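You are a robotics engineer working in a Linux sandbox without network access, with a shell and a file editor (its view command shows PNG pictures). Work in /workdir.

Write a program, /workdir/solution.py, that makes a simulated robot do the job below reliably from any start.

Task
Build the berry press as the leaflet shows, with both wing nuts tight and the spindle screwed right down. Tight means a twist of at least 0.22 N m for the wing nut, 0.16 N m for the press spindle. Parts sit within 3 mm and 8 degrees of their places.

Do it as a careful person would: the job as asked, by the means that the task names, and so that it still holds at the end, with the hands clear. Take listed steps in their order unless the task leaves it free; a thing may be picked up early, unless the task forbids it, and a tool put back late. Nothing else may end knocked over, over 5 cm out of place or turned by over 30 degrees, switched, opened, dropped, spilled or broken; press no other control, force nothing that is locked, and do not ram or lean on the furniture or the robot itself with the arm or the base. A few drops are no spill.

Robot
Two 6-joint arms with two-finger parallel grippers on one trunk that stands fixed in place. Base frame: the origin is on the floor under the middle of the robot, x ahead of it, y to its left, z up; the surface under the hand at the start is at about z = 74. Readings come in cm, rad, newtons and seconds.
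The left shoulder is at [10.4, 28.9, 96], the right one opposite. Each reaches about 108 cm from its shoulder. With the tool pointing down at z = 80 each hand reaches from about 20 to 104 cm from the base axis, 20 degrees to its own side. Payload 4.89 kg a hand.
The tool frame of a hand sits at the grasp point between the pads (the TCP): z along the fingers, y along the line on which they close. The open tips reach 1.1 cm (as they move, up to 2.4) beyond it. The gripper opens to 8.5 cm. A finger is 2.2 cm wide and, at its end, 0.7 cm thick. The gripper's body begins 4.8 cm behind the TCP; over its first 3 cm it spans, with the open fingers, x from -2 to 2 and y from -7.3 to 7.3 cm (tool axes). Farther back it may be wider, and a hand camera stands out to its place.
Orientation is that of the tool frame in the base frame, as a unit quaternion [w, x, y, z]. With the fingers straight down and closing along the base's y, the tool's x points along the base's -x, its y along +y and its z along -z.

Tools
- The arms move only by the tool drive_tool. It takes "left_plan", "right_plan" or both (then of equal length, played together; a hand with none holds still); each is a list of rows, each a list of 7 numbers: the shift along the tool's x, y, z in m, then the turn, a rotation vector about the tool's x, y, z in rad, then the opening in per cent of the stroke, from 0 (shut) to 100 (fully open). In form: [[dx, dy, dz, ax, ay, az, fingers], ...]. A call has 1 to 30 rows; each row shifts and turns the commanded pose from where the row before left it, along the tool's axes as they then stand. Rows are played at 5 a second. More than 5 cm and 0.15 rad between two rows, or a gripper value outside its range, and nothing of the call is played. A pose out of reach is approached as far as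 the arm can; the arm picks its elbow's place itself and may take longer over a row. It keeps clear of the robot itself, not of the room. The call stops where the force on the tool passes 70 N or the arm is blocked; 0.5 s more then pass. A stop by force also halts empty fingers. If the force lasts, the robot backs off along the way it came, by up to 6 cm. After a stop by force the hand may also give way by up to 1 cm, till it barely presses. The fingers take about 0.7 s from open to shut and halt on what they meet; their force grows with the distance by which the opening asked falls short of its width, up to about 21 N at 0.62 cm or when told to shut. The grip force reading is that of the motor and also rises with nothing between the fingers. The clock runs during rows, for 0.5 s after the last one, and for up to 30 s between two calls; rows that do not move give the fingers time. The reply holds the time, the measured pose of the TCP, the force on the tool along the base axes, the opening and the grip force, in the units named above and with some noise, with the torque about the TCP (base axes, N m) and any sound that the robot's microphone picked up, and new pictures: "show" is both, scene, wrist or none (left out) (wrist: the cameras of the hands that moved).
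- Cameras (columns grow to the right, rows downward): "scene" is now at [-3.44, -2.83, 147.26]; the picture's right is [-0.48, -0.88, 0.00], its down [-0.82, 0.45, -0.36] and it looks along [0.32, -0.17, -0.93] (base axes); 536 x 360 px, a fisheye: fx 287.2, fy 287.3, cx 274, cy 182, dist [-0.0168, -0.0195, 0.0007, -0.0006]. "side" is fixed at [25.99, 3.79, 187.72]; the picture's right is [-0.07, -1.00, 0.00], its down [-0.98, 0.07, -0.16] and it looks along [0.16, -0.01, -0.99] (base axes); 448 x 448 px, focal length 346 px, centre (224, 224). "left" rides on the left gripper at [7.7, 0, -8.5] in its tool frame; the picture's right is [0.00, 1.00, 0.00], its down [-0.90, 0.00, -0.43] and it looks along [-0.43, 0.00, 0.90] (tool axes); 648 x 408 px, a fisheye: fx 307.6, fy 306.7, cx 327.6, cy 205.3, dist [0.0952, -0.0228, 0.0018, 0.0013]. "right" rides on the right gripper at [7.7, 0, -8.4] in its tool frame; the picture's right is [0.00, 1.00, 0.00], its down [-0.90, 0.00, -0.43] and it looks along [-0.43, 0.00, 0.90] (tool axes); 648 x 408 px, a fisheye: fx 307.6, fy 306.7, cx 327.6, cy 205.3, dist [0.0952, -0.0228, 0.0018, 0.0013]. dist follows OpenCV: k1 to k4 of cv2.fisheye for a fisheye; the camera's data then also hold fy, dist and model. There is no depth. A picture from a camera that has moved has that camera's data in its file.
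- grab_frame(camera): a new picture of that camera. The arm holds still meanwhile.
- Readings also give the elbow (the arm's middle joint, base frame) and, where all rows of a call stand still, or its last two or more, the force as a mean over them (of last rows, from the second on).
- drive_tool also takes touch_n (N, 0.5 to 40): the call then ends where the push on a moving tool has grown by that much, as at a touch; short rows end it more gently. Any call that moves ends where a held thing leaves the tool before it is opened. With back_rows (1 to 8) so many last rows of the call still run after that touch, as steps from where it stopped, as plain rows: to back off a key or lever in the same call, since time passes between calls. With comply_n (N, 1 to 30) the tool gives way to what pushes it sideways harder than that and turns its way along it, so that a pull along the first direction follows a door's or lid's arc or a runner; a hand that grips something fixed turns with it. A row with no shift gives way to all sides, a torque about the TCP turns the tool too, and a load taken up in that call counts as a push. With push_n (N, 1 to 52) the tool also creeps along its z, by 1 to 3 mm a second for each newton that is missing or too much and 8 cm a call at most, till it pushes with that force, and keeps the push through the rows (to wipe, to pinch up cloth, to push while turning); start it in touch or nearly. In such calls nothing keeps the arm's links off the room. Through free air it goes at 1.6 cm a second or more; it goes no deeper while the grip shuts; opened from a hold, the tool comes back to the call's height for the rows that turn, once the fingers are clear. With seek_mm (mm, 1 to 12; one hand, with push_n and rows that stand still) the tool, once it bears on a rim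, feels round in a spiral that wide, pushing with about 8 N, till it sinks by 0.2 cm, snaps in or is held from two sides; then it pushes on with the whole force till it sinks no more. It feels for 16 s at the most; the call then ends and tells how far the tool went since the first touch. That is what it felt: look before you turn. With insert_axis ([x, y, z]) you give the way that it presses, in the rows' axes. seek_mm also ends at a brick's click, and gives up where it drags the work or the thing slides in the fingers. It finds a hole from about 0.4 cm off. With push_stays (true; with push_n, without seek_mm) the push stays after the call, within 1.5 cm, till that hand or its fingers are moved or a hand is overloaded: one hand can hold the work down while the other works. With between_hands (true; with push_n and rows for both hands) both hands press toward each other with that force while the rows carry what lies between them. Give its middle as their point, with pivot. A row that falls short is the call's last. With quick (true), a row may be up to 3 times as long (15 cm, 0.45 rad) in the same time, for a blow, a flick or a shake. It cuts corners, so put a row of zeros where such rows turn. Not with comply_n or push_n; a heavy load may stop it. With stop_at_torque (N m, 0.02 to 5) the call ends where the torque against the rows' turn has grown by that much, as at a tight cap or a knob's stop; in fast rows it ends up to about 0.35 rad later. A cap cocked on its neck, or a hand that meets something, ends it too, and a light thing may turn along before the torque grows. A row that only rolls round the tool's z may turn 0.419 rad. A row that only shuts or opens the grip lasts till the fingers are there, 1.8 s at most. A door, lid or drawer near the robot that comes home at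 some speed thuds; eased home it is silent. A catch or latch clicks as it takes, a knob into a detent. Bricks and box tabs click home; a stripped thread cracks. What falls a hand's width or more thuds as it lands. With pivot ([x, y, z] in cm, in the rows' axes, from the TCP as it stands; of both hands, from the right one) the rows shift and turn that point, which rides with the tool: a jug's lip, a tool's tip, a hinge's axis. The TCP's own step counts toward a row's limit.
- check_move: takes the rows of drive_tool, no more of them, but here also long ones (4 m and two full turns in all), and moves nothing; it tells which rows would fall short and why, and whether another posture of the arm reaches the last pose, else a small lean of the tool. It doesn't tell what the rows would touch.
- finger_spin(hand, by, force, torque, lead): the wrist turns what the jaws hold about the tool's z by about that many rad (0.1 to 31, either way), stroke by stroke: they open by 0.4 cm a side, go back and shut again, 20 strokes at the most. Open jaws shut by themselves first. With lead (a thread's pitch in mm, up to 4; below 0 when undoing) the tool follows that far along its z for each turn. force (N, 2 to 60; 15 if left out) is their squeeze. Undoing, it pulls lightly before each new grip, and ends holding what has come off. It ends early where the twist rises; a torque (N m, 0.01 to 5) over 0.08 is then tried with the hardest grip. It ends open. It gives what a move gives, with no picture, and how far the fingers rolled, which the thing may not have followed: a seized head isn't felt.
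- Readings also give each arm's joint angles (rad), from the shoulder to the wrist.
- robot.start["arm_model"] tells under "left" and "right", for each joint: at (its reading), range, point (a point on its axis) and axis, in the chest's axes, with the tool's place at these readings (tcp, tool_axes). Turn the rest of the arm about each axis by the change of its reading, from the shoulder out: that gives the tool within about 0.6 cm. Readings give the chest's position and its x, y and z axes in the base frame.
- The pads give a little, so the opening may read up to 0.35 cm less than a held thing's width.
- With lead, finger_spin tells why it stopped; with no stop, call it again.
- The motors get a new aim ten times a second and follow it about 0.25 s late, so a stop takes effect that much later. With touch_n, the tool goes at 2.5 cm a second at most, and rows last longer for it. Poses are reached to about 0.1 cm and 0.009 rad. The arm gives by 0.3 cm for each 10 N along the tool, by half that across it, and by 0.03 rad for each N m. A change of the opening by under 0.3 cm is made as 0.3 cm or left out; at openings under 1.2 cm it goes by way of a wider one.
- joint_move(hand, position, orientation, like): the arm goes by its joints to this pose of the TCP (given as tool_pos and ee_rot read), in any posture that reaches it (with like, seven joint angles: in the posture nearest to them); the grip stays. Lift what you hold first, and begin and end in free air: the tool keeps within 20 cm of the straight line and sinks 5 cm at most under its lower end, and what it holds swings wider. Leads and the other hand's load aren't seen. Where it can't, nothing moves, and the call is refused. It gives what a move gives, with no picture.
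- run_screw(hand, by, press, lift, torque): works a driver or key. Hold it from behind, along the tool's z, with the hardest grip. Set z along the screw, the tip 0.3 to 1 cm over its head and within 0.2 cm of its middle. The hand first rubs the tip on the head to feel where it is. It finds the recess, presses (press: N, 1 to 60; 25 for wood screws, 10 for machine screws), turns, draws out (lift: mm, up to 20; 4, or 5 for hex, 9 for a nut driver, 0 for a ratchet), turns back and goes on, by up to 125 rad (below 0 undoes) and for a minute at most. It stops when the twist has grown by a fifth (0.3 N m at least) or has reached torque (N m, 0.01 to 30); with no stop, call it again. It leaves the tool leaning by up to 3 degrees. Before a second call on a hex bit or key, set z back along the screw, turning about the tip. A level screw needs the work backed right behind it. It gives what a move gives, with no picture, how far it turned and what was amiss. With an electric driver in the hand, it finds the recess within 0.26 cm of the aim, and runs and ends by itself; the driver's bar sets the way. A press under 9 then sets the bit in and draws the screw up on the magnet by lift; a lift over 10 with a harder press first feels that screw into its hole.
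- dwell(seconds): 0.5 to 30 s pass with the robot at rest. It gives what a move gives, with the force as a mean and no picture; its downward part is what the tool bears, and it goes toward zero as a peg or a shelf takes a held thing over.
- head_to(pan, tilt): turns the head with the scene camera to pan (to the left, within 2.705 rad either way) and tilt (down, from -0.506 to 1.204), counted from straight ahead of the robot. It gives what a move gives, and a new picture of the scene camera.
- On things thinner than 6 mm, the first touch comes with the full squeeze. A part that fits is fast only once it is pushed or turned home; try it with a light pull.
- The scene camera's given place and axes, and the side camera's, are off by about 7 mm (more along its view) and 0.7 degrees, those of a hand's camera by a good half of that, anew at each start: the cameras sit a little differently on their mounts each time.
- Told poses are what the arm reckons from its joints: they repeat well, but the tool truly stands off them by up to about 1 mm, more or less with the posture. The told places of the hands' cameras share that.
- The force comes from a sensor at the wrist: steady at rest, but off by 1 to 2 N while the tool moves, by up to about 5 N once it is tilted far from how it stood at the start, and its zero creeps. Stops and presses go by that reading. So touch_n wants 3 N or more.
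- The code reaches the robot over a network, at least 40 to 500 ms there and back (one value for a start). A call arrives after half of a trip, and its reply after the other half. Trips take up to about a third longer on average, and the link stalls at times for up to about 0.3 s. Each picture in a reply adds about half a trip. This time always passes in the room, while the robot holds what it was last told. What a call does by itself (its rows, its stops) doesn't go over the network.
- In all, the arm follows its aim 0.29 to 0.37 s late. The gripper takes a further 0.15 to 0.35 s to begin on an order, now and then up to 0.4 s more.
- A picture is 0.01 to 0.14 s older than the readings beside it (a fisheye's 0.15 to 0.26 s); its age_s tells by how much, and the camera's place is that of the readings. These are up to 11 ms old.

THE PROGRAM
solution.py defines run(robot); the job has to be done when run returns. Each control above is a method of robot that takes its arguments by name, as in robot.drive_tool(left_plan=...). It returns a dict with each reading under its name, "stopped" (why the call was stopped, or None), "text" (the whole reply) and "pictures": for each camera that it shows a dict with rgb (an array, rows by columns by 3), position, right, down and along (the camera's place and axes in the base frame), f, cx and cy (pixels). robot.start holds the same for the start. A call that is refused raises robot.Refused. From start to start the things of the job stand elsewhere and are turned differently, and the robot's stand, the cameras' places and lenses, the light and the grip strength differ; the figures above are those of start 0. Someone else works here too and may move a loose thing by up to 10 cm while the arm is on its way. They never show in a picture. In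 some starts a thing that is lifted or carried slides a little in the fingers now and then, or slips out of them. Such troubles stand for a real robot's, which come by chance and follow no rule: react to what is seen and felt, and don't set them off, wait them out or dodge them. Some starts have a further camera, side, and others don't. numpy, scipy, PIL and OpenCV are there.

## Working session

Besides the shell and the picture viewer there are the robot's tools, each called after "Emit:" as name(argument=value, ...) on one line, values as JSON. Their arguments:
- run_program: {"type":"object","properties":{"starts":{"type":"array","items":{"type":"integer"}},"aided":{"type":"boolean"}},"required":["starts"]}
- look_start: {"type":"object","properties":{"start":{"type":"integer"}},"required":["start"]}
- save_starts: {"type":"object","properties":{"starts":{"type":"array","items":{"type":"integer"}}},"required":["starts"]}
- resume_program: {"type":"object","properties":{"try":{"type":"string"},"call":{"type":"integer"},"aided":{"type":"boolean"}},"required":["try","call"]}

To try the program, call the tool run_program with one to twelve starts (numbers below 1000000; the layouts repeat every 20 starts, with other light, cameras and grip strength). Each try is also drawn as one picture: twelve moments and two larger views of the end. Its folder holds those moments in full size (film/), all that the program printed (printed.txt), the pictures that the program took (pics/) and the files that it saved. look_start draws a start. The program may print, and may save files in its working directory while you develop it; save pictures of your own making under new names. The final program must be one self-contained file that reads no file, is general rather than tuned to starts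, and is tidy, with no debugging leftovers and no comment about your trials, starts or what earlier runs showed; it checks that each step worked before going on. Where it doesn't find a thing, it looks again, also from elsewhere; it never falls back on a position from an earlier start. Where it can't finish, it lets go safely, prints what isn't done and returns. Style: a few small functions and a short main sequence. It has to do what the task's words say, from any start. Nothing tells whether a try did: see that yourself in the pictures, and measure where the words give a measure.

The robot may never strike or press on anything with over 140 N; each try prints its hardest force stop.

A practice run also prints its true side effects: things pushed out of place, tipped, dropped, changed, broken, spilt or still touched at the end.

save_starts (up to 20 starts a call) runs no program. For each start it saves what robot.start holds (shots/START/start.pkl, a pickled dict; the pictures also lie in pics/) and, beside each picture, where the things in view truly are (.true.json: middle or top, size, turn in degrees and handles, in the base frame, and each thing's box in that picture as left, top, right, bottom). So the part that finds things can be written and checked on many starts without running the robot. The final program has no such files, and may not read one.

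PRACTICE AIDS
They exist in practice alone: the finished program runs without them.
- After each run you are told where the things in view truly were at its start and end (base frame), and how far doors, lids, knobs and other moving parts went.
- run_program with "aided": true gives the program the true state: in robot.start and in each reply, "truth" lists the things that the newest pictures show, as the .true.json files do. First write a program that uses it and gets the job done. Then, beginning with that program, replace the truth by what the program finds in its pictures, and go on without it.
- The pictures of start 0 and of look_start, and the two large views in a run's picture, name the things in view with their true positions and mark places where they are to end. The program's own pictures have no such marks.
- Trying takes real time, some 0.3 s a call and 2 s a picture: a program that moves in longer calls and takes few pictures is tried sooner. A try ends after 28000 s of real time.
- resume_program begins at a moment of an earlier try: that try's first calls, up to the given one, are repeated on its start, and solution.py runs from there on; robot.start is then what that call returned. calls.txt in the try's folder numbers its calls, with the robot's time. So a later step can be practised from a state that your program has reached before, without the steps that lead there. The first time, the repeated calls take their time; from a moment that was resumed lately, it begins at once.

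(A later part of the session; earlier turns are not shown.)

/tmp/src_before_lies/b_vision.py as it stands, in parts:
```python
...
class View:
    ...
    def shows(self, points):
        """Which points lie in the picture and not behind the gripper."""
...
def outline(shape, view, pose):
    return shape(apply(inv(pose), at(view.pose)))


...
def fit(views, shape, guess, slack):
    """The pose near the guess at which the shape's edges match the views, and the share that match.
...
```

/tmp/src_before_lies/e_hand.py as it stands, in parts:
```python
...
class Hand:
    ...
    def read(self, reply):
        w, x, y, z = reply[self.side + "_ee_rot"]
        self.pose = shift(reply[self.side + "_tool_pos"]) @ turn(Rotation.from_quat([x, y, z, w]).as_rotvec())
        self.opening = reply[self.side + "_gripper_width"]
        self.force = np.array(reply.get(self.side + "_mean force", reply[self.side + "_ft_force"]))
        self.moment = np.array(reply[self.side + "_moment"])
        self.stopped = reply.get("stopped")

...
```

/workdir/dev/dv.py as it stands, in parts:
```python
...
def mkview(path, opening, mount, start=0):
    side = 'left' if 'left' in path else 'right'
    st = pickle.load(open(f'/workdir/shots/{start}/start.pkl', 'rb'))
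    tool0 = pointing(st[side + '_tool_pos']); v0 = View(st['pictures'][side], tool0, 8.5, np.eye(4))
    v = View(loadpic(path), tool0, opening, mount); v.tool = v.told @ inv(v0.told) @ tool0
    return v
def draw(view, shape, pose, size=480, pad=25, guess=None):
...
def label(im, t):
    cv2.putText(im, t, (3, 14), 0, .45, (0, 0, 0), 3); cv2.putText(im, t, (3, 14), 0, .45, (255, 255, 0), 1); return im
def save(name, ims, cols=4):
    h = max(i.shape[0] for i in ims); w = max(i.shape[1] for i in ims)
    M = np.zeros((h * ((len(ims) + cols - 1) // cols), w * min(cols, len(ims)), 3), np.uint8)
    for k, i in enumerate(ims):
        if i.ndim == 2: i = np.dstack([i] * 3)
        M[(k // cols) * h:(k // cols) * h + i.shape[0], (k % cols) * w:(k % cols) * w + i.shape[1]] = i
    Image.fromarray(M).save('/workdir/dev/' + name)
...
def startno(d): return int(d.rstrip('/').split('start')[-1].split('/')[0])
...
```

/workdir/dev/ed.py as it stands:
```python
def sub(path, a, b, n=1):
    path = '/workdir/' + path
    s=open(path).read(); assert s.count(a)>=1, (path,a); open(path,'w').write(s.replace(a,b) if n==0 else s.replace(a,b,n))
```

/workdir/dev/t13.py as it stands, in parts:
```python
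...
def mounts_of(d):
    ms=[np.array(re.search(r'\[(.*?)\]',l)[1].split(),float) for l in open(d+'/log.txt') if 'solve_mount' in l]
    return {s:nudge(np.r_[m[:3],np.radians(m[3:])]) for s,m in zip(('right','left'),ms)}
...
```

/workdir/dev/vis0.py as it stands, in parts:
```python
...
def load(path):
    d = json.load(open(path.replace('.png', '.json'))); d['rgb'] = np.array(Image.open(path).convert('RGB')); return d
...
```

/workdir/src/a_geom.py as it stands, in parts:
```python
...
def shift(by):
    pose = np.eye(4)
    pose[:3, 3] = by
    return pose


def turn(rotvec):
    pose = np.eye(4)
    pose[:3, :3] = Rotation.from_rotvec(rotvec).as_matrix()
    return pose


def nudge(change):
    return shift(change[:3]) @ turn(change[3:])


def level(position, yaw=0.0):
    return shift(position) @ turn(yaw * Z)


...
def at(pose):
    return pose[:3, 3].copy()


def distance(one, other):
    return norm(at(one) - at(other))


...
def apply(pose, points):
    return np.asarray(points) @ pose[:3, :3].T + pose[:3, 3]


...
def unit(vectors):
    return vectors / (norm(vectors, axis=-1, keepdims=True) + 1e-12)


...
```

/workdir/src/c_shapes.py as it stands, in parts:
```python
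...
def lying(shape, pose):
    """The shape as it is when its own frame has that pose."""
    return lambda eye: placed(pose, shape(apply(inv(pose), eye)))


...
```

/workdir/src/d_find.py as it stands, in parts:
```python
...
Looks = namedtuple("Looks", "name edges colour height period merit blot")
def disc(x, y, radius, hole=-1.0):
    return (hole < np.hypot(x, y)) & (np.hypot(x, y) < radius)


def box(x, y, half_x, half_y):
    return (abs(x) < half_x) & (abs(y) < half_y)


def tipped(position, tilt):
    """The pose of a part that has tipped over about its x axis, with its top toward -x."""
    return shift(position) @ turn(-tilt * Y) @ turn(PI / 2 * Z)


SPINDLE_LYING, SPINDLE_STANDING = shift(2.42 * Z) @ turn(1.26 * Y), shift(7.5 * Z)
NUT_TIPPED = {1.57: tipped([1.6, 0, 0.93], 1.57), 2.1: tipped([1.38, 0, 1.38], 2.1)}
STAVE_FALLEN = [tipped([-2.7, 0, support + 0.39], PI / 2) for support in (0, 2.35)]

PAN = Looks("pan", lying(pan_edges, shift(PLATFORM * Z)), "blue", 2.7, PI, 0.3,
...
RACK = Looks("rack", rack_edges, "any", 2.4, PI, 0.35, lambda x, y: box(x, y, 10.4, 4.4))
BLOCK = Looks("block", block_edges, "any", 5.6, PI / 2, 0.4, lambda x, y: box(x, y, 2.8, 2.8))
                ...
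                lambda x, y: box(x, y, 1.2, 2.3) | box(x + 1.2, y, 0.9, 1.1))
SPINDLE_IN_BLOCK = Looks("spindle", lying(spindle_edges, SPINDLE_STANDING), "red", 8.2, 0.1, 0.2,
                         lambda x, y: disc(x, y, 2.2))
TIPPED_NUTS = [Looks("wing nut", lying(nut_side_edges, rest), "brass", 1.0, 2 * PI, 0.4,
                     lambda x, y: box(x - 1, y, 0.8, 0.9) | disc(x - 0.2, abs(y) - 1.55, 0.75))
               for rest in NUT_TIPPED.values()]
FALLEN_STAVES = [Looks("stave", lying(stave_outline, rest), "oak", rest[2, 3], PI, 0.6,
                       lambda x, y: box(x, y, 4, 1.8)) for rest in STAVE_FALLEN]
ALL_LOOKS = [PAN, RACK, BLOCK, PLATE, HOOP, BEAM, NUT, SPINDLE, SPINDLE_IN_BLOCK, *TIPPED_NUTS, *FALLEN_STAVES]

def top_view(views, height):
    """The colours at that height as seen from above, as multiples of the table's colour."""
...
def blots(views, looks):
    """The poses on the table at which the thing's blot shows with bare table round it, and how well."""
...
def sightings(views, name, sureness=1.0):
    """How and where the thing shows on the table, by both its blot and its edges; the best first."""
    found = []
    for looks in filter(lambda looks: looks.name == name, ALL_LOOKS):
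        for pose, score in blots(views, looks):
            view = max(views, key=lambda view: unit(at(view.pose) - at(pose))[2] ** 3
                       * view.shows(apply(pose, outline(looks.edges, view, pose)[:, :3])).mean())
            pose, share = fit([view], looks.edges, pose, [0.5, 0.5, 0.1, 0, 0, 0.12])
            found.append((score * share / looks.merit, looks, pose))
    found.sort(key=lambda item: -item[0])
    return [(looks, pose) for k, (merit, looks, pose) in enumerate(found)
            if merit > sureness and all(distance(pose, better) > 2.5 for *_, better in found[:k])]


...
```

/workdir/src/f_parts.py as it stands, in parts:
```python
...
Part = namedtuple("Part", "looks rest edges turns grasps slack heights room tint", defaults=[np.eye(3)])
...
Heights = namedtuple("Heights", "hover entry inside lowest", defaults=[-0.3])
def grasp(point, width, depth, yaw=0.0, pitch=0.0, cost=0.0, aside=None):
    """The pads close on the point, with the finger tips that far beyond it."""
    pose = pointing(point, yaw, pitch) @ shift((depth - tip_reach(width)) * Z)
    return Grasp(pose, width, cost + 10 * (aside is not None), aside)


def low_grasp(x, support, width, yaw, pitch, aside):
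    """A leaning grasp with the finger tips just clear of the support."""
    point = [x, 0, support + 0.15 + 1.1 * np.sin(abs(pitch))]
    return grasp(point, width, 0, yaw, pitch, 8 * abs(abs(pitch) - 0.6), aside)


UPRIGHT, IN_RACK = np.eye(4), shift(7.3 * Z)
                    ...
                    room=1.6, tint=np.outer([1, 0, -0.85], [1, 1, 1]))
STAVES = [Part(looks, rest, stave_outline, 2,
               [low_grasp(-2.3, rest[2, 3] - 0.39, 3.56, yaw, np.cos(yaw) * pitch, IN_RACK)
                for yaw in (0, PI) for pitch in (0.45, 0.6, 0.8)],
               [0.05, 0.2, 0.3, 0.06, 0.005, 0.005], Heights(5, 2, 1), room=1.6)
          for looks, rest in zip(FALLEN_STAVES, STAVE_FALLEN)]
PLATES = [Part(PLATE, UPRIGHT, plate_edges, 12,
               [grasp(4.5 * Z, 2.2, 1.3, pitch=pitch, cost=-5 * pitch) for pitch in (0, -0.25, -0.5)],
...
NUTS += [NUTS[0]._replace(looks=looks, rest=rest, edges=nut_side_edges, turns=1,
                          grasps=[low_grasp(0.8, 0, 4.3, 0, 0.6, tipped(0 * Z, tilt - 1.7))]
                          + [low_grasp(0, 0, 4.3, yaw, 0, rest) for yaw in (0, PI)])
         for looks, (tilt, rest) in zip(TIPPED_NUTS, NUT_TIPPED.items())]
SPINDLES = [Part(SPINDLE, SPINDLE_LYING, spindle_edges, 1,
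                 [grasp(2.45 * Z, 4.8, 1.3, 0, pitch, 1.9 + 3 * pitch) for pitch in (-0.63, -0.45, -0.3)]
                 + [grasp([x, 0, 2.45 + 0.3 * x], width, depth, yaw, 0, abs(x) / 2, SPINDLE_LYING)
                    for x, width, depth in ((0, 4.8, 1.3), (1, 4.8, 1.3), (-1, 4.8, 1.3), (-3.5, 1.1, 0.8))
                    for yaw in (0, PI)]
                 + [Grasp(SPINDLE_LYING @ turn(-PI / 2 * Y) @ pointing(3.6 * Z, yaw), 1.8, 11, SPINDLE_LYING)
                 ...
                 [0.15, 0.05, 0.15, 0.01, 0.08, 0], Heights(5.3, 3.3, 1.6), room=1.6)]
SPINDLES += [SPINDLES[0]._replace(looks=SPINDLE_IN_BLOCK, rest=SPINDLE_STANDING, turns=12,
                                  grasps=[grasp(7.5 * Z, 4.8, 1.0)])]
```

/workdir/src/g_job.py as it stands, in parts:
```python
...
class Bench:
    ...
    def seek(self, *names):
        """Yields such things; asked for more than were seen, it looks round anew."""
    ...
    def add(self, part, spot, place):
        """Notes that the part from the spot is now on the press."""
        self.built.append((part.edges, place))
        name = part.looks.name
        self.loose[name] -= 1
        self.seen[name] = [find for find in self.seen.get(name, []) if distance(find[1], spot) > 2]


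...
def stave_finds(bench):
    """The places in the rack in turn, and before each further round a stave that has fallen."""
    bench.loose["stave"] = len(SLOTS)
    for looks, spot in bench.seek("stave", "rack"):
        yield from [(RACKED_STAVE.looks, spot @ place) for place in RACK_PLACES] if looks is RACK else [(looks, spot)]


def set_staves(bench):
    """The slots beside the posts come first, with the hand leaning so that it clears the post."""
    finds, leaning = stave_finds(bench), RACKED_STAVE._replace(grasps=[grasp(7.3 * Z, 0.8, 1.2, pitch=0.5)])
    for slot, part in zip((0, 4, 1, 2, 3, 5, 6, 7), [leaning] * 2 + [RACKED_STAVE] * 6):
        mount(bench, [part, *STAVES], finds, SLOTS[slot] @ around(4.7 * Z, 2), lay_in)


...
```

```bash
cd /workdir && time python dev/t15.py 2>&1 | tail -20
```

```text
022_start63 ['L6 0.51=0.66*0.78@43,-32', 'L9 0.49=0.70*0.71@41,-34', 'L10 0.30=0.70*0.43@41,-34', 'L9 0.23=0.48*0.48@31,2', 'L6 0.23=0.48*0.47@62,2']
022_start73 ['L10 0.70=0.94*0.75@38,-40', 'L9 0.52=0.94*0.55@38,-40', 'L6 0.41=0.82*0.50@37,-40', 'L6 0.20=0.60*0.33@26,-12', 'L10 0.18=0.44*0.41@28,-11']
real	0m36.796s
user	1m6.845s
sys	0m2.034s
```

```bash
cd /workdir && time python -u dev/t15.py 2>&1 | tail -22 | cut -c1-200
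```

```text
022_start62 ['L10 0.60=0.89*0.67@25,-26', 'L9 0.42=0.89*0.47@25,-26', 'L6 0.37=0.79*0.46@26,-26', 'L6 0.18=0.53*0.34@40,-66', 'L6 0.16=0.52*0.30@45,-66']
022_start63 ['L6 0.51=0.66*0.78@43,-32', 'L9 0.49=0.70*0.71@41,-34', 'L10 0.30=0.70*0.43@41,-34', 'L9 0.23=0.48*0.48@31,2', 'L6 0.23=0.48*0.47@62,2']
022_start66 ['L9 0.22=0.45*0.49@50,-3', 'L10 0.20=0.37*0.53@49,-27', 'L6 0.19=0.48*0.40@51,-3', 'L9 0.19=0.37*0.52@49,-26', 'L6 0.19=0.40*0.46@33,12']
022_start73 ['L10 0.70=0.94*0.75@38,-40', 'L9 0.52=0.94*0.55@38,-40', 'L6 0.41=0.82*0.50@37,-40', 'L6 0.20=0.60*0.33@26,-12', 'L10 0.18=0.44*0.41@28,-11']
019_start53 ['L9 0.76=0.95*0.80@37,-35', 'L10 0.49=0.95*0.52@37,-35', 'L6 0.30=0.74*0.40@38,-36', 'L6 0.25=0.63*0.40@26,-9', 'L9 0.22=0.57*0.39@58,2']
11 [52.9, 33.8, 79.4] 43 ['L11 0.48=0.77*0.62@28,25', 'L12 0.42=0.76*0.55@29,25', 'L12 0.27=0.60*0.45@28,20', 'L12 0.21=0.32*0.65@27,10']
12 [52.4, 31.9, 74.4] 90 ['L11 0.56=0.62*0.90@52,32', 'L12 0.44=0.68*0.65@52,31', 'L12 0.43=0.77*0.55@37,3', 'L11 0.42=0.80*0.53@37,2']
11 [52.9, 33.8, 79.4] 43 ['L12 0.27=0.43*0.62@51,-5', 'L11 0.22=0.39*0.56@51,-8', 'L11 0.18=0.28*0.65@42,-8', 'L11 0.17=0.37*0.46@47,-9']
12 [52.4, 31.9, 74.4] 90 ['L11 0.74=0.74*1.00@52,32', 'L12 0.44=0.64*0.69@36,14', 'L11 0.36=0.61*0.59@35,13', 'L12 0.36=0.65*0.55@38,4']
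15 [58.0, 36.7, 78.3] 66 ['L11 0.38=0.77*0.50@35,18', 'L12 0.34=0.76*0.45@36,18', 'L11 0.33=0.65*0.50@32,2', 'L12 0.28=0.63*0.45@33,3']
14 [51.5, 18.3, 79.4] 42 ['L11 0.49=0.61*0.80@24,-18', 'L11 0.48=0.66*0.72@26,-7', 'L12 0.40=0.67*0.60@24,-19', 'L11 0.27=0.53*0.50@26,-4']
15 [58.0, 36.7, 78.3] 66 ['L12 0.24=0.39*0.62@47,-9', 'L11 0.21=0.35*0.59@46,-13', 'L12 0.18=0.39*0.45@55,-6', 'L11 0.16=0.38*0.41@54,-9']
14 [51.5, 18.3, 79.4] 42 ['L12 0.24=0.41*0.57@27,-13', 'L11 0.24=0.31*0.75@24,-20', 'L12 0.21=0.44*0.47@26,-16', 'L11 0.19=0.32*0.57@25,-15']
16 [51.2, 45.8, 74.4] 90 ['L11 0.63=0.74*0.85@51,46', 'L12 0.48=0.84*0.57@51,44', 'L12 0.42=0.81*0.53@32,10', 'L11 0.40=0.81*0.50@31,10']
17 [39.4, 9.2, 74.4] 90 ['L11 0.86=0.88*0.97@39,9', 'L12 0.61=0.98*0.62@40,10', 'L11 0.52=0.84*0.62@27,-16', 'L12 0.51=0.79*0.65@29,-32']
17 [39.4, 9.2, 74.4] 90 ['L11 0.96=0.96*1.00@39,9', 'L11 0.54=0.75*0.72@27,-18', 'L11 0.52=0.77*0.67@29,-34', 'L12 0.48=0.80*0.60@30,-30']
16 [51.2, 45.8, 74.4] 90 ['L11 0.91=0.91*1.00@51,46', 'L12 0.45=0.91*0.50@51,46', 'L11 0.21=0.33*0.64@48,-9', 'L11 0.13=0.19*0.72@41,1']
19 [55.1, 25.8, 76.8] 90 ['L11 0.52=0.80*0.65@37,-9', 'L12 0.44=0.76*0.57@38,-10', 'L11 0.38=0.79*0.47@37,-26', 'L12 0.36=0.77*0.47@37,-26']
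18 [57.0, 10.1, 74.4] 90 ['L11 0.79=0.79*1.00@57,10', 'L11 0.52=0.80*0.65@37,3', 'L12 0.49=0.78*0.62@57,10', 'L11 0.43=0.69*0.62@38,-3']
19 [55.1, 25.8, 76.8] 90 ['L11 0.59=0.75*0.79@38,-18', 'L11 0.57=0.79*0.72@38,-10', 'L12 0.42=0.80*0.53@39,-7', 'L12 0.35=0.79*0.44@39,-15']
18 [57.0, 10.1, 74.4] 90 ['L11 0.80=0.80*1.00@57,10', 'L12 0.48=0.74*0.65@42,-11', 'L12 0.39=0.77*0.50@57,10', 'L12 0.37=0.62*0.60@41,-7']
real	0m37.751s
user	1m9.145s
sys	0m1.888s
```

```bash
cd /workdir && python - <<'E'
import json,glob,numpy as np
for s in range(20):
    T={}
    for f in glob.glob(f'shots/{s}/pics/*.true.json'):
        d=json.load(open(f)); 
        for t in (d if isinstance(d,list) else d.get('things',d)): T[(t['name'],tuple(t.get('centre',t.get('top',[]))))]=t
    L=[t for (n,c),t in T.items() if 'leaf' in n]
    o=[(n.split()[-1][:4],round(c[0]),round(c[1])) for (n,c),t in T.items() if 'leaf' not in n and not n.endswith('stave')]
    print(s,[(t['centre'],t.get('size'),t.get('yaw')) for t in L], ' '.join('%s%d,%d'%x for x in o))
E
```

```text
0 [([73.0, 6.0, 87.3], [42.0, 19.3, 26.5], -94.0)] pan45,-1 plat28,23 hoop54,-29 beam24,-1 nut26,-22 nut34,-30 spin27,-45
1 [] pan47,-8 plat36,27 hoop47,-32 beam26,3 nut33,-32 nut28,-36 spin46,-50 rack54,20
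2 [([75.0, -17.3, 87.3], [42.0, 19.3, 26.5], -93.0)] pan46,-1 plat29,24 hoop46,-28 beam26,-2 nut28,-24 nut24,-34 spin54,-46
3 [] pan48,-9 plat36,25 hoop54,-34 beam31,-12 nut41,-30 nut42,-35 spin62,-49 rack54,24
4 [([83.4, -13.5, 87.3], [42.0, 19.3, 26.5], -89.0)] pan57,-4 plat43,23 hoop61,-29 beam34,2 nut38,-23 nut40,-36 spin67,-56
5 [] pan52,-8 plat33,20 hoop55,-32 beam29,-2 nut36,-26 nut35,-35 spin56,-49 rack53,21
6 [([86.5, -15.3, 87.3], [42.0, 19.3, 26.5], -100.0)] pan59,-7 plat52,14 hoop58,-30 beam40,-6 nut44,-26 nut39,-28 spin43,-43
7 [] pan53,-8 plat35,18 hoop50,-33 beam32,-12 nut34,-28 nut32,-41 spin34,-49 rack56,23
8 [([71.4, -16.7, 87.3], [42.0, 19.3, 26.5], -87.0)] pan42,-7 plat39,15 hoop50,-33 beam27,-8 nut35,-33 nut24,-32 spin36,-52
9 [] pan50,-10 plat35,21 hoop48,-34 beam32,2 nut37,-28 nut28,-27 spin56,-54 rack57,17
10 [([90.4, -9.5, 87.3], [42.0, 19.3, 26.5], -94.0)] pan66,-2 plat49,19 hoop64,-26 beam48,-1 nut51,-31 nut45,-31 spin58,-50
11 [([78.9, 5.1, 87.3], [42.0, 19.3, 26.5], -95.0)] pan48,2 plat37,25 hoop56,-22 beam27,17 nut31,-4 nut34,-19 spin36,-42
12 [] pan55,1 plat35,30 hoop56,-23 beam36,10 nut44,-25 nut37,-24 spin60,-43 rack62,30
13 [([83.6, -12.6, 87.3], [42.0, 19.3, 26.5], -90.0)] pan57,-8 plat37,10 hoop50,-30 beam36,-10 nut38,-36 nut41,-46 spin53,-48
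14 [([75.9, -5.7, 87.3], [42.0, 19.3, 26.5], -92.0)] pan42,-7 plat30,12 hoop50,-30 beam25,-11 nut36,-30 nut25,-44 spin58,-51
15 [] pan52,2 plat33,35 hoop53,-22 beam34,10 nut32,-7 nut36,-21 spin55,-47 rack54,32
16 [([79.3, 7.1, 87.3], [42.0, 19.3, 26.5], -92.0)] pan47,4 plat32,25 hoop50,-20 beam32,2 nut38,-25 nut30,-24 spin52,-44
17 [] pan47,-4 plat28,8 hoop53,-28 beam28,-25 nut40,-19 nut37,-25 spin60,-40 rack48,24
18 [] pan57,-7 plat44,25 hoop53,-31 beam39,-5 nut44,-45 nut35,-28 spin35,-48 rack66,22
19 [([80.3, -17.3, 87.3], [42.0, 19.3, 26.5], -75.0)] pan53,-14 plat38,11 hoop52,-35 beam38,-18 nut39,-37 nut39,-46 spin55,-56
```

View /workdir/start0/pics/000_scene.png

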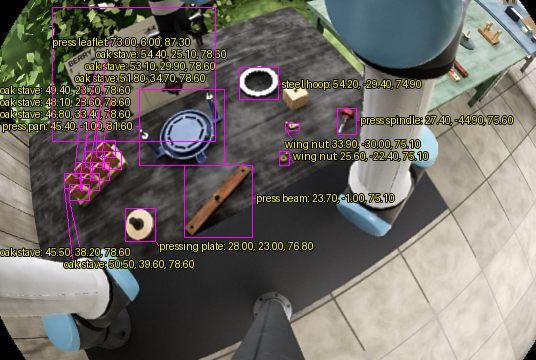

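```bash
cd /workdir && python - <<'E'
exec(open('dev/ed.py').read())
sub('src/d_find.py','''STAVE_FALLEN = [tipped([-2.7, 0, support + 0.39], PI / 2) for support in (0, 2.35)]
''','''STAVE_FALLEN = tipped([-2.7, 0, 0.39], PI / 2)
''')
sub('src/d_find.py','''FALLEN_STAVES = [Looks("stave", lying(stave_outline, rest), "oak", rest[2, 3], PI, 0.6,
                       lambda x, y: box(x, y, 4, 1.8)) for rest in STAVE_FALLEN]
''','''FALLEN_STAVE = Looks("stave", lying(stave_outline, STAVE_FALLEN), "oak", 0.4, PI, 0.65, lambda x, y: box(x, y, 4, 1.8))
''')
sub('src/d_find.py','*TIPPED_NUTS, *FALLEN_STAVES]','*TIPPED_NUTS, FALLEN_STAVE]')
sub('src/f_parts.py','''STAVES = [Part(looks, rest, stave_outline, 2,
               [low_grasp(-2.3, rest[2, 3] - 0.39, 3.56, yaw, np.cos(yaw) * pitch, IN_RACK)
                for yaw in (0, PI) for pitch in (0.45, 0.6, 0.8)],
               [0.05, 0.2, 0.3, 0.06, 0.005, 0.005], Heights(5, 2, 1), room=1.6)
          for looks, rest in zip(FALLEN_STAVES, STAVE_FALLEN)]
''','''LYING_STAVE = Part(FALLEN_STAVE, STAVE_FALLEN, stave_outline, 2,
                   [low_grasp(-2.3, 3.56, yaw, np.cos(yaw) * pitch, IN_RACK)
                    for yaw in (0, PI) for pitch in (0.45, 0.6, 0.8)],
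                   [0.05, 0.2, 0.3, 0.06, 0.005, 0.005], Heights(5, 2, 1), room=1.6)
''')
sub('src/f_parts.py','''def low_grasp(x, support, width, yaw, pitch, aside):
    """A leaning grasp with the finger tips just clear of the support."""
    point = [x, 0, support + 0.15 + 1.1 * np.sin(abs(pitch))]''','''def low_grasp(x, width, yaw, pitch, aside):
    """A leaning grasp with the finger tips just clear of the table."""
    point = [x, 0, 0.15 + 1.1 * np.sin(abs(pitch))]''')
sub('src/f_parts.py','low_grasp(0.8, 0, 4.3,','low_grasp(0.8, 4.3,')
sub('src/f_parts.py','low_grasp(0, 0, 4.3,','low_grasp(0, 4.3,')
sub('src/g_job.py','[part, *STAVES]','[part, LYING_STAVE]')
sub('src/g_job.py','''"""The places in the rack in turn, and before each further round a stave that has fallen."""''','''"""The places in the rack in turn, round after round, and between rounds any stave that has fallen."""''')
sub('src/g_job.py','bench.seek("stave", "rack")','bench.seek("rack", "stave")')
sub('src/g_job.py','''if distance(find[1], spot) > 2]
''','''if distance(find[1], spot) > 2][:self.loose[name]]
''')
E
cat > dev/t16.py <<'E'
__name__='x'
exec(open('/workdir/dev/t13.py').read())
__name__='__main__'
def raw(views,name):
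    out=[]
    for k,looks in enumerate(ALL_LOOKS):
        if looks.name!=name: continue
        for pose,score in blots(views,looks):
            view = max(views, key=lambda view: unit(at(view.pose) - at(pose))[2] ** 3 * view.shows(apply(pose, outline(looks.edges, view, pose)[:, :3])).mean())
            pose,share=fit([view],looks.edges,pose,[0.5, 0.5, 0.1, 0, 0, 0.12]); out.append((score*share/looks.merit,k,pose))
    out.sort(key=lambda o:-o[0])
    return [o for k,o in enumerate(out) if all(distance(o[2],b[2])>2.5 for b in out[:k])]
def job(d):
    m=mounts_of(d); fs = [f for f in sorted(glob.glob(d + '/pics/*.png')) if '/000_' not in f][21:25]
    V=[mkview(f,8.5,m['left' if 'left' in f else 'right'],startno(d)%20) for f in fs]; s=d[-2:]; seen={}
    for name,n in (('block',1),('wing nut',2),('spindle',1),('rack',1),('plate',1),('hoop',1),('beam',1)):
        R=raw(V,name); seen[name]=[(o[1],o[2]) for o in R[:n]]
        if name in('block','wing nut','spindle'): s+=' | '+' '.join('L%d %.2f@%.0f,%.0f'%(o[1],o[0],*at(o[2])[:2]) for o in R[:n+1])
        else: s+=' | '+'/'.join('%.1f'%o[0] for o in R[:2])
    pan=[np.array(re.findall(r'\[(.*?)\]',l)[1].split(),float) for l in open(d+'/log.txt') if 'solve_mount' in l][0]
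    return s,startno(d)%20,seen,nudge(np.r_[pan[:3],np.radians(pan[3:])])
from multiprocessing import Pool
R=Pool(2).map(job,sorted(glob.glob('runs/017_*')+glob.glob('runs/019_*')+glob.glob('runs/022_*')))
for r in R: print(r[0])
pickle.dump({r[1]:r[2:] for r in R},open('dev/seen.pkl','wb'))
E
time python dev/t16.py
```

```text
t0 | L2 1.86@42,-36 L2 0.55@50,25 | L6 1.90@26,-22 L6 1.89@34,-30 L10 0.67@45,40 | L7 3.04@29,-47 L8 0.77@32,-44 | 2.4/0.7 | 1.5/0.3 | 3.1/0.2 | 1.5/0.5
t1 | L2 0.69@90,29 L2 0.62@47,-45 | L6 2.29@33,-32 L6 2.25@28,-35 L9 0.94@90,31 | L7 2.37@44,-52 | 1.3/0.9 | 1.8/0.3 | 3.2/0.1 | 1.4/0.5
t2 | L2 0.66@90,-40 L2 0.56@90,30 | L6 1.92@23,-34 L6 1.72@28,-23 L6 0.80@90,31 | L7 2.93@56,-45 | 2.0/0.3 | 1.7/0.2 | 3.2/0.1 | 1.7/0.4
t3 | L2 1.82@47,-46 L2 0.78@23,-22 | L6 2.18@42,-35 L6 2.01@41,-30 L10 0.62@76,-17 | L7 3.57@64,-47 | 2.2/1.0 | 2.0/0.3 | 3.2/0.2 | 1.9/0.5
t4 | L2 2.04@52,-46 L2 0.64@66,15 | L6 2.21@37,-23 L6 2.06@39,-36 L10 0.42@60,13 | L8 1.72@66,-52 L7 1.22@66,-55 | 1.9/0.8 | 2.1/0.2 | 3.1/0.1 | 2.0/0.4
t5 | L2 1.72@47,-46 L2 0.82@23,-37 | L6 2.08@36,-26 L6 1.89@35,-35 L6 0.53@74,-16 | L7 2.94@54,-52 | 1.3/0.7 | 1.6/0.3 | 3.2/0.1 | 1.9/0.3
t6 | L2 2.15@57,-46 L2 0.79@32,8 | L6 2.23@39,-28 L6 1.94@44,-26 L10 0.60@68,32 | L7 2.95@41,-46 L8 1.07@43,-41 | 2.2/1.5 | 1.8/0.2 | 3.2/0.1 | 2.3/0.5
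t7 | L2 1.89@47,-46 L2 0.75@23,-22 | L6 1.97@32,-41 L6 1.75@34,-27 L6 0.54@23,39 | L7 3.15@37,-50 L8 1.04@40,-49 | 1.2/0.7 | 1.9/0.3 | 2.7/0.1 | 2.1/0.4
t8 | L2 0.59@45,-46 L2 0.57@90,31 | L6 2.03@24,-32 L6 2.00@34,-33 L6 0.58@89,-59 | L7 1.80@38,-53 L8 0.72@41,-51 | 1.4/1.0 | 1.8/0.2 | 3.1/0.1 | 2.0/0.6
t9 | L2 1.83@55,-48 L2 0.84@23,-36 | L6 2.27@37,-28 L6 1.98@28,-27 L10 0.55@57,8 | L7 3.55@59,-55 L8 0.86@61,-53 | 1.5/1.1 | 1.9/0.4 | 3.2/0.1 | 2.1/0.4
50 | L2 2.34@62,-41 L2 0.51@45,-68 | L6 2.27@51,-31 L6 1.92@45,-31 L9 0.82@84,-23 | L7 4.04@61,-51 | 2.1/0.9 | 2.1/0.2 | 3.1/0.1 | 2.4/0.3
51 | L2 1.46@47,-36 L2 0.92@23,22 | L6 2.04@31,-4 L6 2.01@34,-19 L6 0.68@72,-5 | L7 3.43@38,-41 L8 0.83@40,-39 | 1.6/1.1 | 2.0/0.2 | 3.2/0.1 | 1.7/0.5
52 | L2 1.62@52,-36 L2 0.60@28,7 | L6 2.16@37,-24 L6 1.52@44,-25 L9 0.45@37,1 | L7 3.94@62,-43 | 1.3/0.7 | 1.9/0.2 | 3.3/0.1 | 2.3/0.4
53 | L2 1.75@58,-47 L2 0.48@23,-22 | L6 2.19@41,-46 L6 2.12@38,-36 L9 0.52@39,-1 | L7 1.22@53,-51 | 1.2/0.9 | 1.8/0.3 | 3.1/0.1 | 1.9/0.4
54 | L2 0.62@45,-46 L2 0.62@90,29 | L6 2.10@25,-44 L6 1.93@36,-30 L6 0.58@89,-59 | L7 3.10@60,-53 | 2.2/0.9 | 1.7/0.2 | 3.2/0.1 | 2.0/0.4
55 | L2 1.46@47,-36 L2 0.90@23,22 | L6 2.23@32,-7 L6 2.08@36,-21 L10 0.63@88,2 | L7 3.31@54,-45 | 2.3/0.8 | 1.5/0.2 | 3.2/0.1 | 2.0/0.5
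56 | L2 2.16@57,-38 L2 0.73@23,22 | L6 1.94@30,-24 L6 1.63@38,-25 L6 0.71@73,-4 | L7 3.97@49,-43 | 2.4/0.7 | 1.8/0.2 | 3.0/0.1 | 1.9/0.3
57 | L2 0.77@90,31 L2 0.71@42,-39 | L6 2.04@40,-20 L6 1.90@37,-25 L6 1.01@89,31 | L7 3.71@61,-43 | 2.2/0.7 | 1.4/0.2 | 3.2/0.2 | 2.3/0.4
58 | L2 2.02@52,-46 L2 0.48@23,-22 | L6 2.12@44,-45 L6 1.93@35,-28 L6 0.59@80,-24 | L8 1.46@38,-42 L7 0.76@36,-45 | 2.2/1.0 | 2.1/0.3 | 3.2/0.2 | 2.0/0.4
59 | L2 1.74@52,-46 L2 0.66@80,3 | L6 2.04@40,-37 L6 1.94@39,-45 L10 0.52@26,39 | L7 3.57@53,-56 | 1.4/0.9 | 1.6/0.3 | 2.9/0.1 | 2.2/0.4
60 | L2 1.96@42,-36 L2 0.59@90,-23 | L6 1.91@34,-30 L6 1.90@26,-22 L6 0.69@89,-57 | L7 3.63@29,-47 L8 0.84@31,-42 | 2.6/0.4 | 1.7/0.2 | 2.7/0.2 | 1.8/0.4
61 | L2 0.56@90,21 L2 0.54@90,30 | L6 2.21@28,-36 L6 2.05@33,-32 L6 0.64@89,23 | L7 1.84@44,-51 | 1.3/0.3 | 2.1/0.2 | 3.2/0.2 | 1.5/0.3
62 | L2 0.79@90,32 L2 0.72@42,-39 | L6 2.09@28,-23 L6 1.90@23,-34 L9 0.89@90,33 | L8 1.62@57,-44 | 2.2/0.8 | 1.8/0.2 | 3.3/0.1 | 1.5/0.4
63 | L2 1.81@47,-46 L2 0.72@23,-43 | L6 2.00@42,-35 L6 1.42@42,-30 L6 0.64@23,39 | L7 3.10@64,-47 | 2.2/0.8 | 2.0/0.3 | 3.1/0.1 | 1.9/0.6
66 | L2 1.95@57,-46 L2 0.57@69,13 | L6 2.14@44,-26 L6 1.86@39,-28 L6 0.79@81,-3 | L7 3.08@41,-45 L8 1.25@43,-42 | 2.0/0.9 | 2.0/0.2 | 3.0/0.2 | 2.1/0.2
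68 | L2 0.60@90,1 L2 0.60@45,-46 | L6 2.19@35,-33 L6 1.99@24,-32 L6 0.51@89,-0 | L7 1.34@38,-53 L8 0.83@42,-51 | 1.4/0.8 | 1.8/0.2 | 3.1/0.2 | 2.0/0.5
69 | L2 1.93@55,-48 L2 0.73@23,-28 | L6 2.25@37,-28 L6 2.13@28,-27 L10 0.47@57,8 | L7 4.04@59,-55 L8 1.31@59,-52 | 1.6/0.8 | 2.0/0.2 | 3.1/0.1 | 2.2/0.4
73 | L2 1.55@58,-47 L2 0.40@28,7 | L6 2.00@41,-46 L6 1.88@38,-36 L10 0.49@51,13 | L7 1.19@54,-51 | 1.1/0.9 | 1.6/0.3 | 3.2/0.2 | 1.9/0.3
real	3m9.949s
user	5m44.170s
sys	0m3.013s
```

```bash
cd /workdir && cat > dev/t17.py <<'E'
__name__='x'
exec(open('/workdir/dev/t13.py').read())
ims=[]
for d,p in (('017_start1',(47,-45)),('022_start62',(42,-39)),('017_start8',(45,-46)),('019_start54',(45,-46)),('019_start57',(42,-39)),('017_start3',(47,-46))):
    d='runs/'+d; m=mounts_of(d); fs = [f for f in sorted(glob.glob(d + '/pics/*.png')) if '/000_' not in f][21:25]
    V=[mkview(f,8.5,m['left' if 'left' in f else 'right'],startno(d)%20) for f in fs]
    B=[b for b in blots(V,BLOCK) if norm(at(b[0])[:2]-p)<4]
    pose,score=B[0] if B else (level([*p,74]),0)
    for v in V[2:]:
        q,share=fit([v],BLOCK.edges,pose,[0.5, 0.5, 0.1, 0, 0, 0.12])
        ims.append(label(draw(v,BLOCK.edges,q,250,45),'%s %.2f %.2f'%(d[-2:],score,share)))
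save('o.png',ims[::2]+ims[1::2],6)
E
python dev/t17.py
```

```text
(no output)
```

View /workdir/dev/o.png

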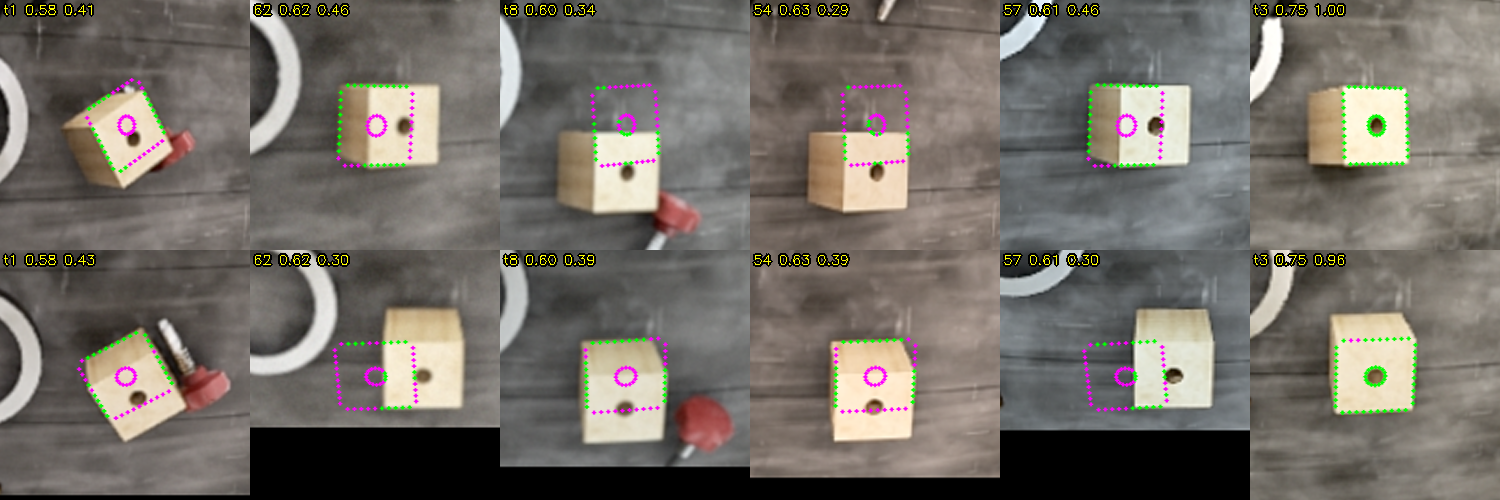

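```bash
cd /workdir && python - <<'E'
exec(open('dev/ed.py').read())
sub('src/d_find.py','''SPINDLE_LYING, SPINDLE_STANDING = shift(2.42 * Z) @ turn(1.26 * Y), shift(7.5 * Z)
''','''SPINDLE_LYING = shift(2.42 * Z) @ turn(1.26 * Y)
''')
sub('src/d_find.py','''SPINDLE_IN_BLOCK = Looks("spindle", lying(spindle_edges, SPINDLE_STANDING), "red", 8.2, 0.1, 0.2,
                         lambda x, y: disc(x, y, 2.2))
''','')
sub('src/d_find.py','SPINDLE, SPINDLE_IN_BLOCK, ','SPINDLE, ')
sub('src/d_find.py','''        for pose, score in blots(views, looks):
            view =''','''        smear = max(0.5, looks.height / 4)
        for pose, score in blots(views, looks):
            view =''')
sub('src/d_find.py','[0.5, 0.5, 0.1, 0, 0, 0.12]','[smear, smear, 0.1, 0, 0, 0.12]')
sub('src/f_parts.py','''
SPINDLES += [SPINDLES[0]._replace(looks=SPINDLE_IN_BLOCK, rest=SPINDLE_STANDING, turns=12,
                                  grasps=[grasp(7.5 * Z, 4.8, 1.0)])]''','')
sub('dev/t16.py','[0.5, 0.5, 0.1, 0, 0, 0.12]','[max(0.5, looks.height / 4)]*2+[0.1, 0, 0, 0.12]')
sub('dev/t16.py',"('block','wing nut','spindle'): s+=","('block','spindle','rack'): s+=")
sub('dev/t16.py',"R[:2])\n","R[:n+1])\n")
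E
time python dev/t16.py
```

```text
t0 | L2 1.86@42,-36 L2 0.55@50,25 | 1.9/1.9/0.7 | L7 2.99@29,-47 | L1 2.37@50,32 L1 0.68@55,69 | 1.5/0.3 | 3.1/0.2 | 1.5/0.5
t1 | L2 1.42@45,-46 L2 0.72@91,29 | 2.3/2.2/0.9 | L7 2.31@44,-52 | L1 1.34@54,20 L1 0.89@76,-21 | 1.8/0.3 | 3.2/0.1 | 1.4/0.5
t2 | L2 0.66@90,-40 L2 0.56@90,30 | 1.9/1.7/0.8 | L7 2.98@56,-45 | L1 2.02@44,26 L1 0.26@46,3 | 1.7/0.2 | 3.2/0.1 | 1.7/0.4
t3 | L2 1.82@47,-46 L2 0.78@23,-22 | 2.2/2.0/0.6 | L7 3.57@64,-47 | L1 2.17@54,24 L1 1.05@20,29 | 2.0/0.3 | 3.2/0.2 | 1.9/0.5
t4 | L2 2.04@52,-46 L2 0.64@66,15 | 2.2/2.1/0.4 | L7 1.17@66,-55 | L1 1.94@65,22 L1 0.83@84,4 | 2.1/0.2 | 3.1/0.1 | 2.0/0.4
t5 | L2 1.72@47,-46 L2 0.82@23,-37 | 2.1/1.9/0.5 | L7 2.98@54,-52 | L1 1.27@53,21 L1 0.71@20,-46 | 1.6/0.3 | 3.2/0.1 | 1.9/0.3
t6 | L2 2.15@57,-46 L2 0.79@32,8 | 2.2/1.9/0.6 | L7 2.90@41,-45 | L1 2.22@69,20 L1 1.46@90,1 | 1.8/0.2 | 3.2/0.1 | 2.3/0.5
t7 | L2 1.89@47,-46 L2 0.75@23,-22 | 2.0/1.7/0.5 | L7 3.22@37,-50 | L1 1.24@56,23 L1 0.71@20,-31 | 1.9/0.3 | 2.7/0.1 | 2.1/0.4
t8 | L2 1.50@42,-46 L2 0.57@90,31 | 2.0/2.0/0.6 | L7 1.80@38,-53 | L1 1.40@53,23 L1 0.99@72,0 | 1.8/0.2 | 3.1/0.1 | 2.0/0.6
t9 | L2 1.83@55,-48 L2 0.84@23,-36 | 2.3/2.0/0.5 | L7 3.40@59,-55 | L1 1.55@57,17 L1 1.08@82,-24 | 1.9/0.4 | 3.2/0.1 | 2.1/0.4
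50 | L2 2.34@62,-41 L2 0.62@77,-66 | 2.3/1.9/0.8 | L7 3.99@61,-51 | L1 2.07@68,24 L1 0.93@23,28 | 2.1/0.2 | 3.1/0.1 | 2.4/0.3
51 | L2 1.46@47,-36 L2 0.92@23,22 | 2.0/2.0/0.7 | L7 3.43@38,-41 | L1 1.57@54,31 L1 1.07@20,32 | 2.0/0.2 | 3.2/0.1 | 1.7/0.5
52 | L2 1.62@52,-36 L2 0.60@28,7 | 2.2/1.5/0.5 | L7 3.03@62,-42 | L1 1.32@62,30 L1 0.89@75,68 | 1.9/0.2 | 3.3/0.1 | 2.3/0.4
53 | L2 1.75@58,-47 L2 0.57@28,10 | 2.2/2.1/0.5 | L7 1.22@53,-51 | L1 1.16@59,20 L1 0.94@78,-2 | 1.8/0.3 | 3.1/0.1 | 1.9/0.4
54 | L2 1.57@42,-46 L2 0.84@89,31 | 2.1/1.9/0.6 | L7 3.36@60,-53 | L1 2.24@52,21 L1 0.91@76,-23 | 1.7/0.2 | 3.2/0.1 | 2.0/0.4
55 | L2 1.46@47,-36 L2 0.90@23,22 | 2.2/2.1/0.6 | L7 3.16@54,-45 | L1 2.25@54,32 L1 0.70@23,-42 | 1.5/0.2 | 3.2/0.1 | 2.0/0.5
56 | L2 2.16@57,-38 L2 0.80@86,10 | 1.9/1.6/0.7 | L7 3.97@49,-43 | L1 2.39@52,29 L1 0.89@79,-12 | 1.8/0.2 | 3.0/0.1 | 1.9/0.3
57 | L2 1.54@42,-41 L2 0.91@90,31 | 2.0/1.9/1.0 | L7 3.61@61,-43 | L1 2.22@48,24 L1 0.68@78,13 | 1.4/0.2 | 3.2/0.2 | 2.3/0.4
58 | L2 2.02@52,-46 L2 0.61@28,10 | 2.1/1.9/0.6 | L7 0.68@37,-45 | L1 2.19@66,21 L1 1.03@85,-26 | 2.1/0.3 | 3.2/0.2 | 2.0/0.4
59 | L2 1.74@52,-46 L2 0.66@80,3 | 2.0/1.9/0.5 | L7 3.52@53,-56 | L1 1.37@55,22 L1 0.94@74,-1 | 1.6/0.3 | 2.9/0.1 | 2.2/0.4
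60 | L2 1.96@42,-36 L2 0.54@32,-68 | 1.9/1.9/0.7 | L7 3.68@29,-47 | L1 2.56@50,32 L1 0.36@49,-3 | 1.7/0.2 | 2.7/0.2 | 1.8/0.4
61 | L2 0.58@90,21 L2 0.57@90,29 | 2.2/2.1/0.6 | L7 1.79@44,-51 | L1 1.32@54,20 L1 0.27@51,-9 | 2.1/0.2 | 3.2/0.2 | 1.5/0.3
62 | L2 1.56@42,-41 L2 0.76@90,32 | 2.1/1.9/0.9 | L7 1.24@57,-44 | L1 2.17@44,26 L1 1.00@77,-0 | 1.8/0.2 | 3.3/0.1 | 1.5/0.4
63 | L2 1.81@47,-46 L2 0.72@23,-43 | 2.0/1.4/0.6 | L7 3.10@64,-47 | L1 2.19@54,23 L1 0.78@20,-46 | 2.0/0.3 | 3.1/0.1 | 1.9/0.6
66 | L2 1.95@57,-46 L2 0.55@69,13 | 2.1/1.9/0.8 | L7 3.03@41,-45 | L1 1.98@69,20 L1 0.85@23,-31 | 2.0/0.2 | 3.0/0.2 | 2.1/0.2
68 | L2 1.53@42,-46 L2 0.68@90,1 | 2.2/2.0/0.5 | L7 1.34@38,-53 | L1 1.35@53,23 L1 0.76@73,-34 | 1.8/0.2 | 3.1/0.2 | 2.0/0.5
69 | L2 1.93@55,-48 L2 0.73@23,-28 | 2.3/2.1/0.5 | L7 4.04@59,-55 | L1 1.64@57,17 L1 0.84@20,-30 | 2.0/0.2 | 3.1/0.1 | 2.2/0.4
73 | L2 1.55@58,-47 L2 0.40@24,19 | 2.0/1.9/0.5 | L7 1.14@54,-51 | L1 1.14@59,20 L1 0.86@23,28 | 1.6/0.3 | 3.2/0.2 | 1.9/0.3
real	3m6.091s
user	5m38.193s
sys	0m3.674s
```

```bash
cd /workdir && cat > dev/t17.py <<'E'
__name__='x'
exec(open('/workdir/dev/t13.py').read())
ims=[]; tops=[]
for d in ('022_start73','017_start7','017_start6','022_start61'):
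    d='runs/'+d; m=mounts_of(d); fs = [f for f in sorted(glob.glob(d + '/pics/*.png')) if '/000_' not in f][21:25]
    V=[mkview(f,8.5,m['left' if 'left' in f else 'right'],startno(d)%20) for f in fs]
    out=[]; looks=RACK
    for pose,score in blots(V,looks):
        view = max(V, key=lambda view: unit(at(view.pose) - at(pose))[2] ** 3 * view.shows(apply(pose, outline(looks.edges, view, pose)[:, :3])).mean())
        pose,share=fit([view],looks.edges,pose,[.6,.6, 0.1, 0, 0, 0.12]); out.append((score*share,score,share,view,pose))
    for _,score,share,v,q in sorted(out,key=lambda o:-o[0])[:2]:
        ims.append(label(draw(v,looks.edges,q,304,20),'%s %.2f %.2f'%(d[-2:],score,share)))
    t=top_view(V,2.4); tops.append(np.hstack([np.clip(t*70,0,255).astype(np.uint8)[::-1,::-1],*ims[-2:]]))
save('o.png',tops,1)
E
python dev/t17.py
```

```text
(no output)
```

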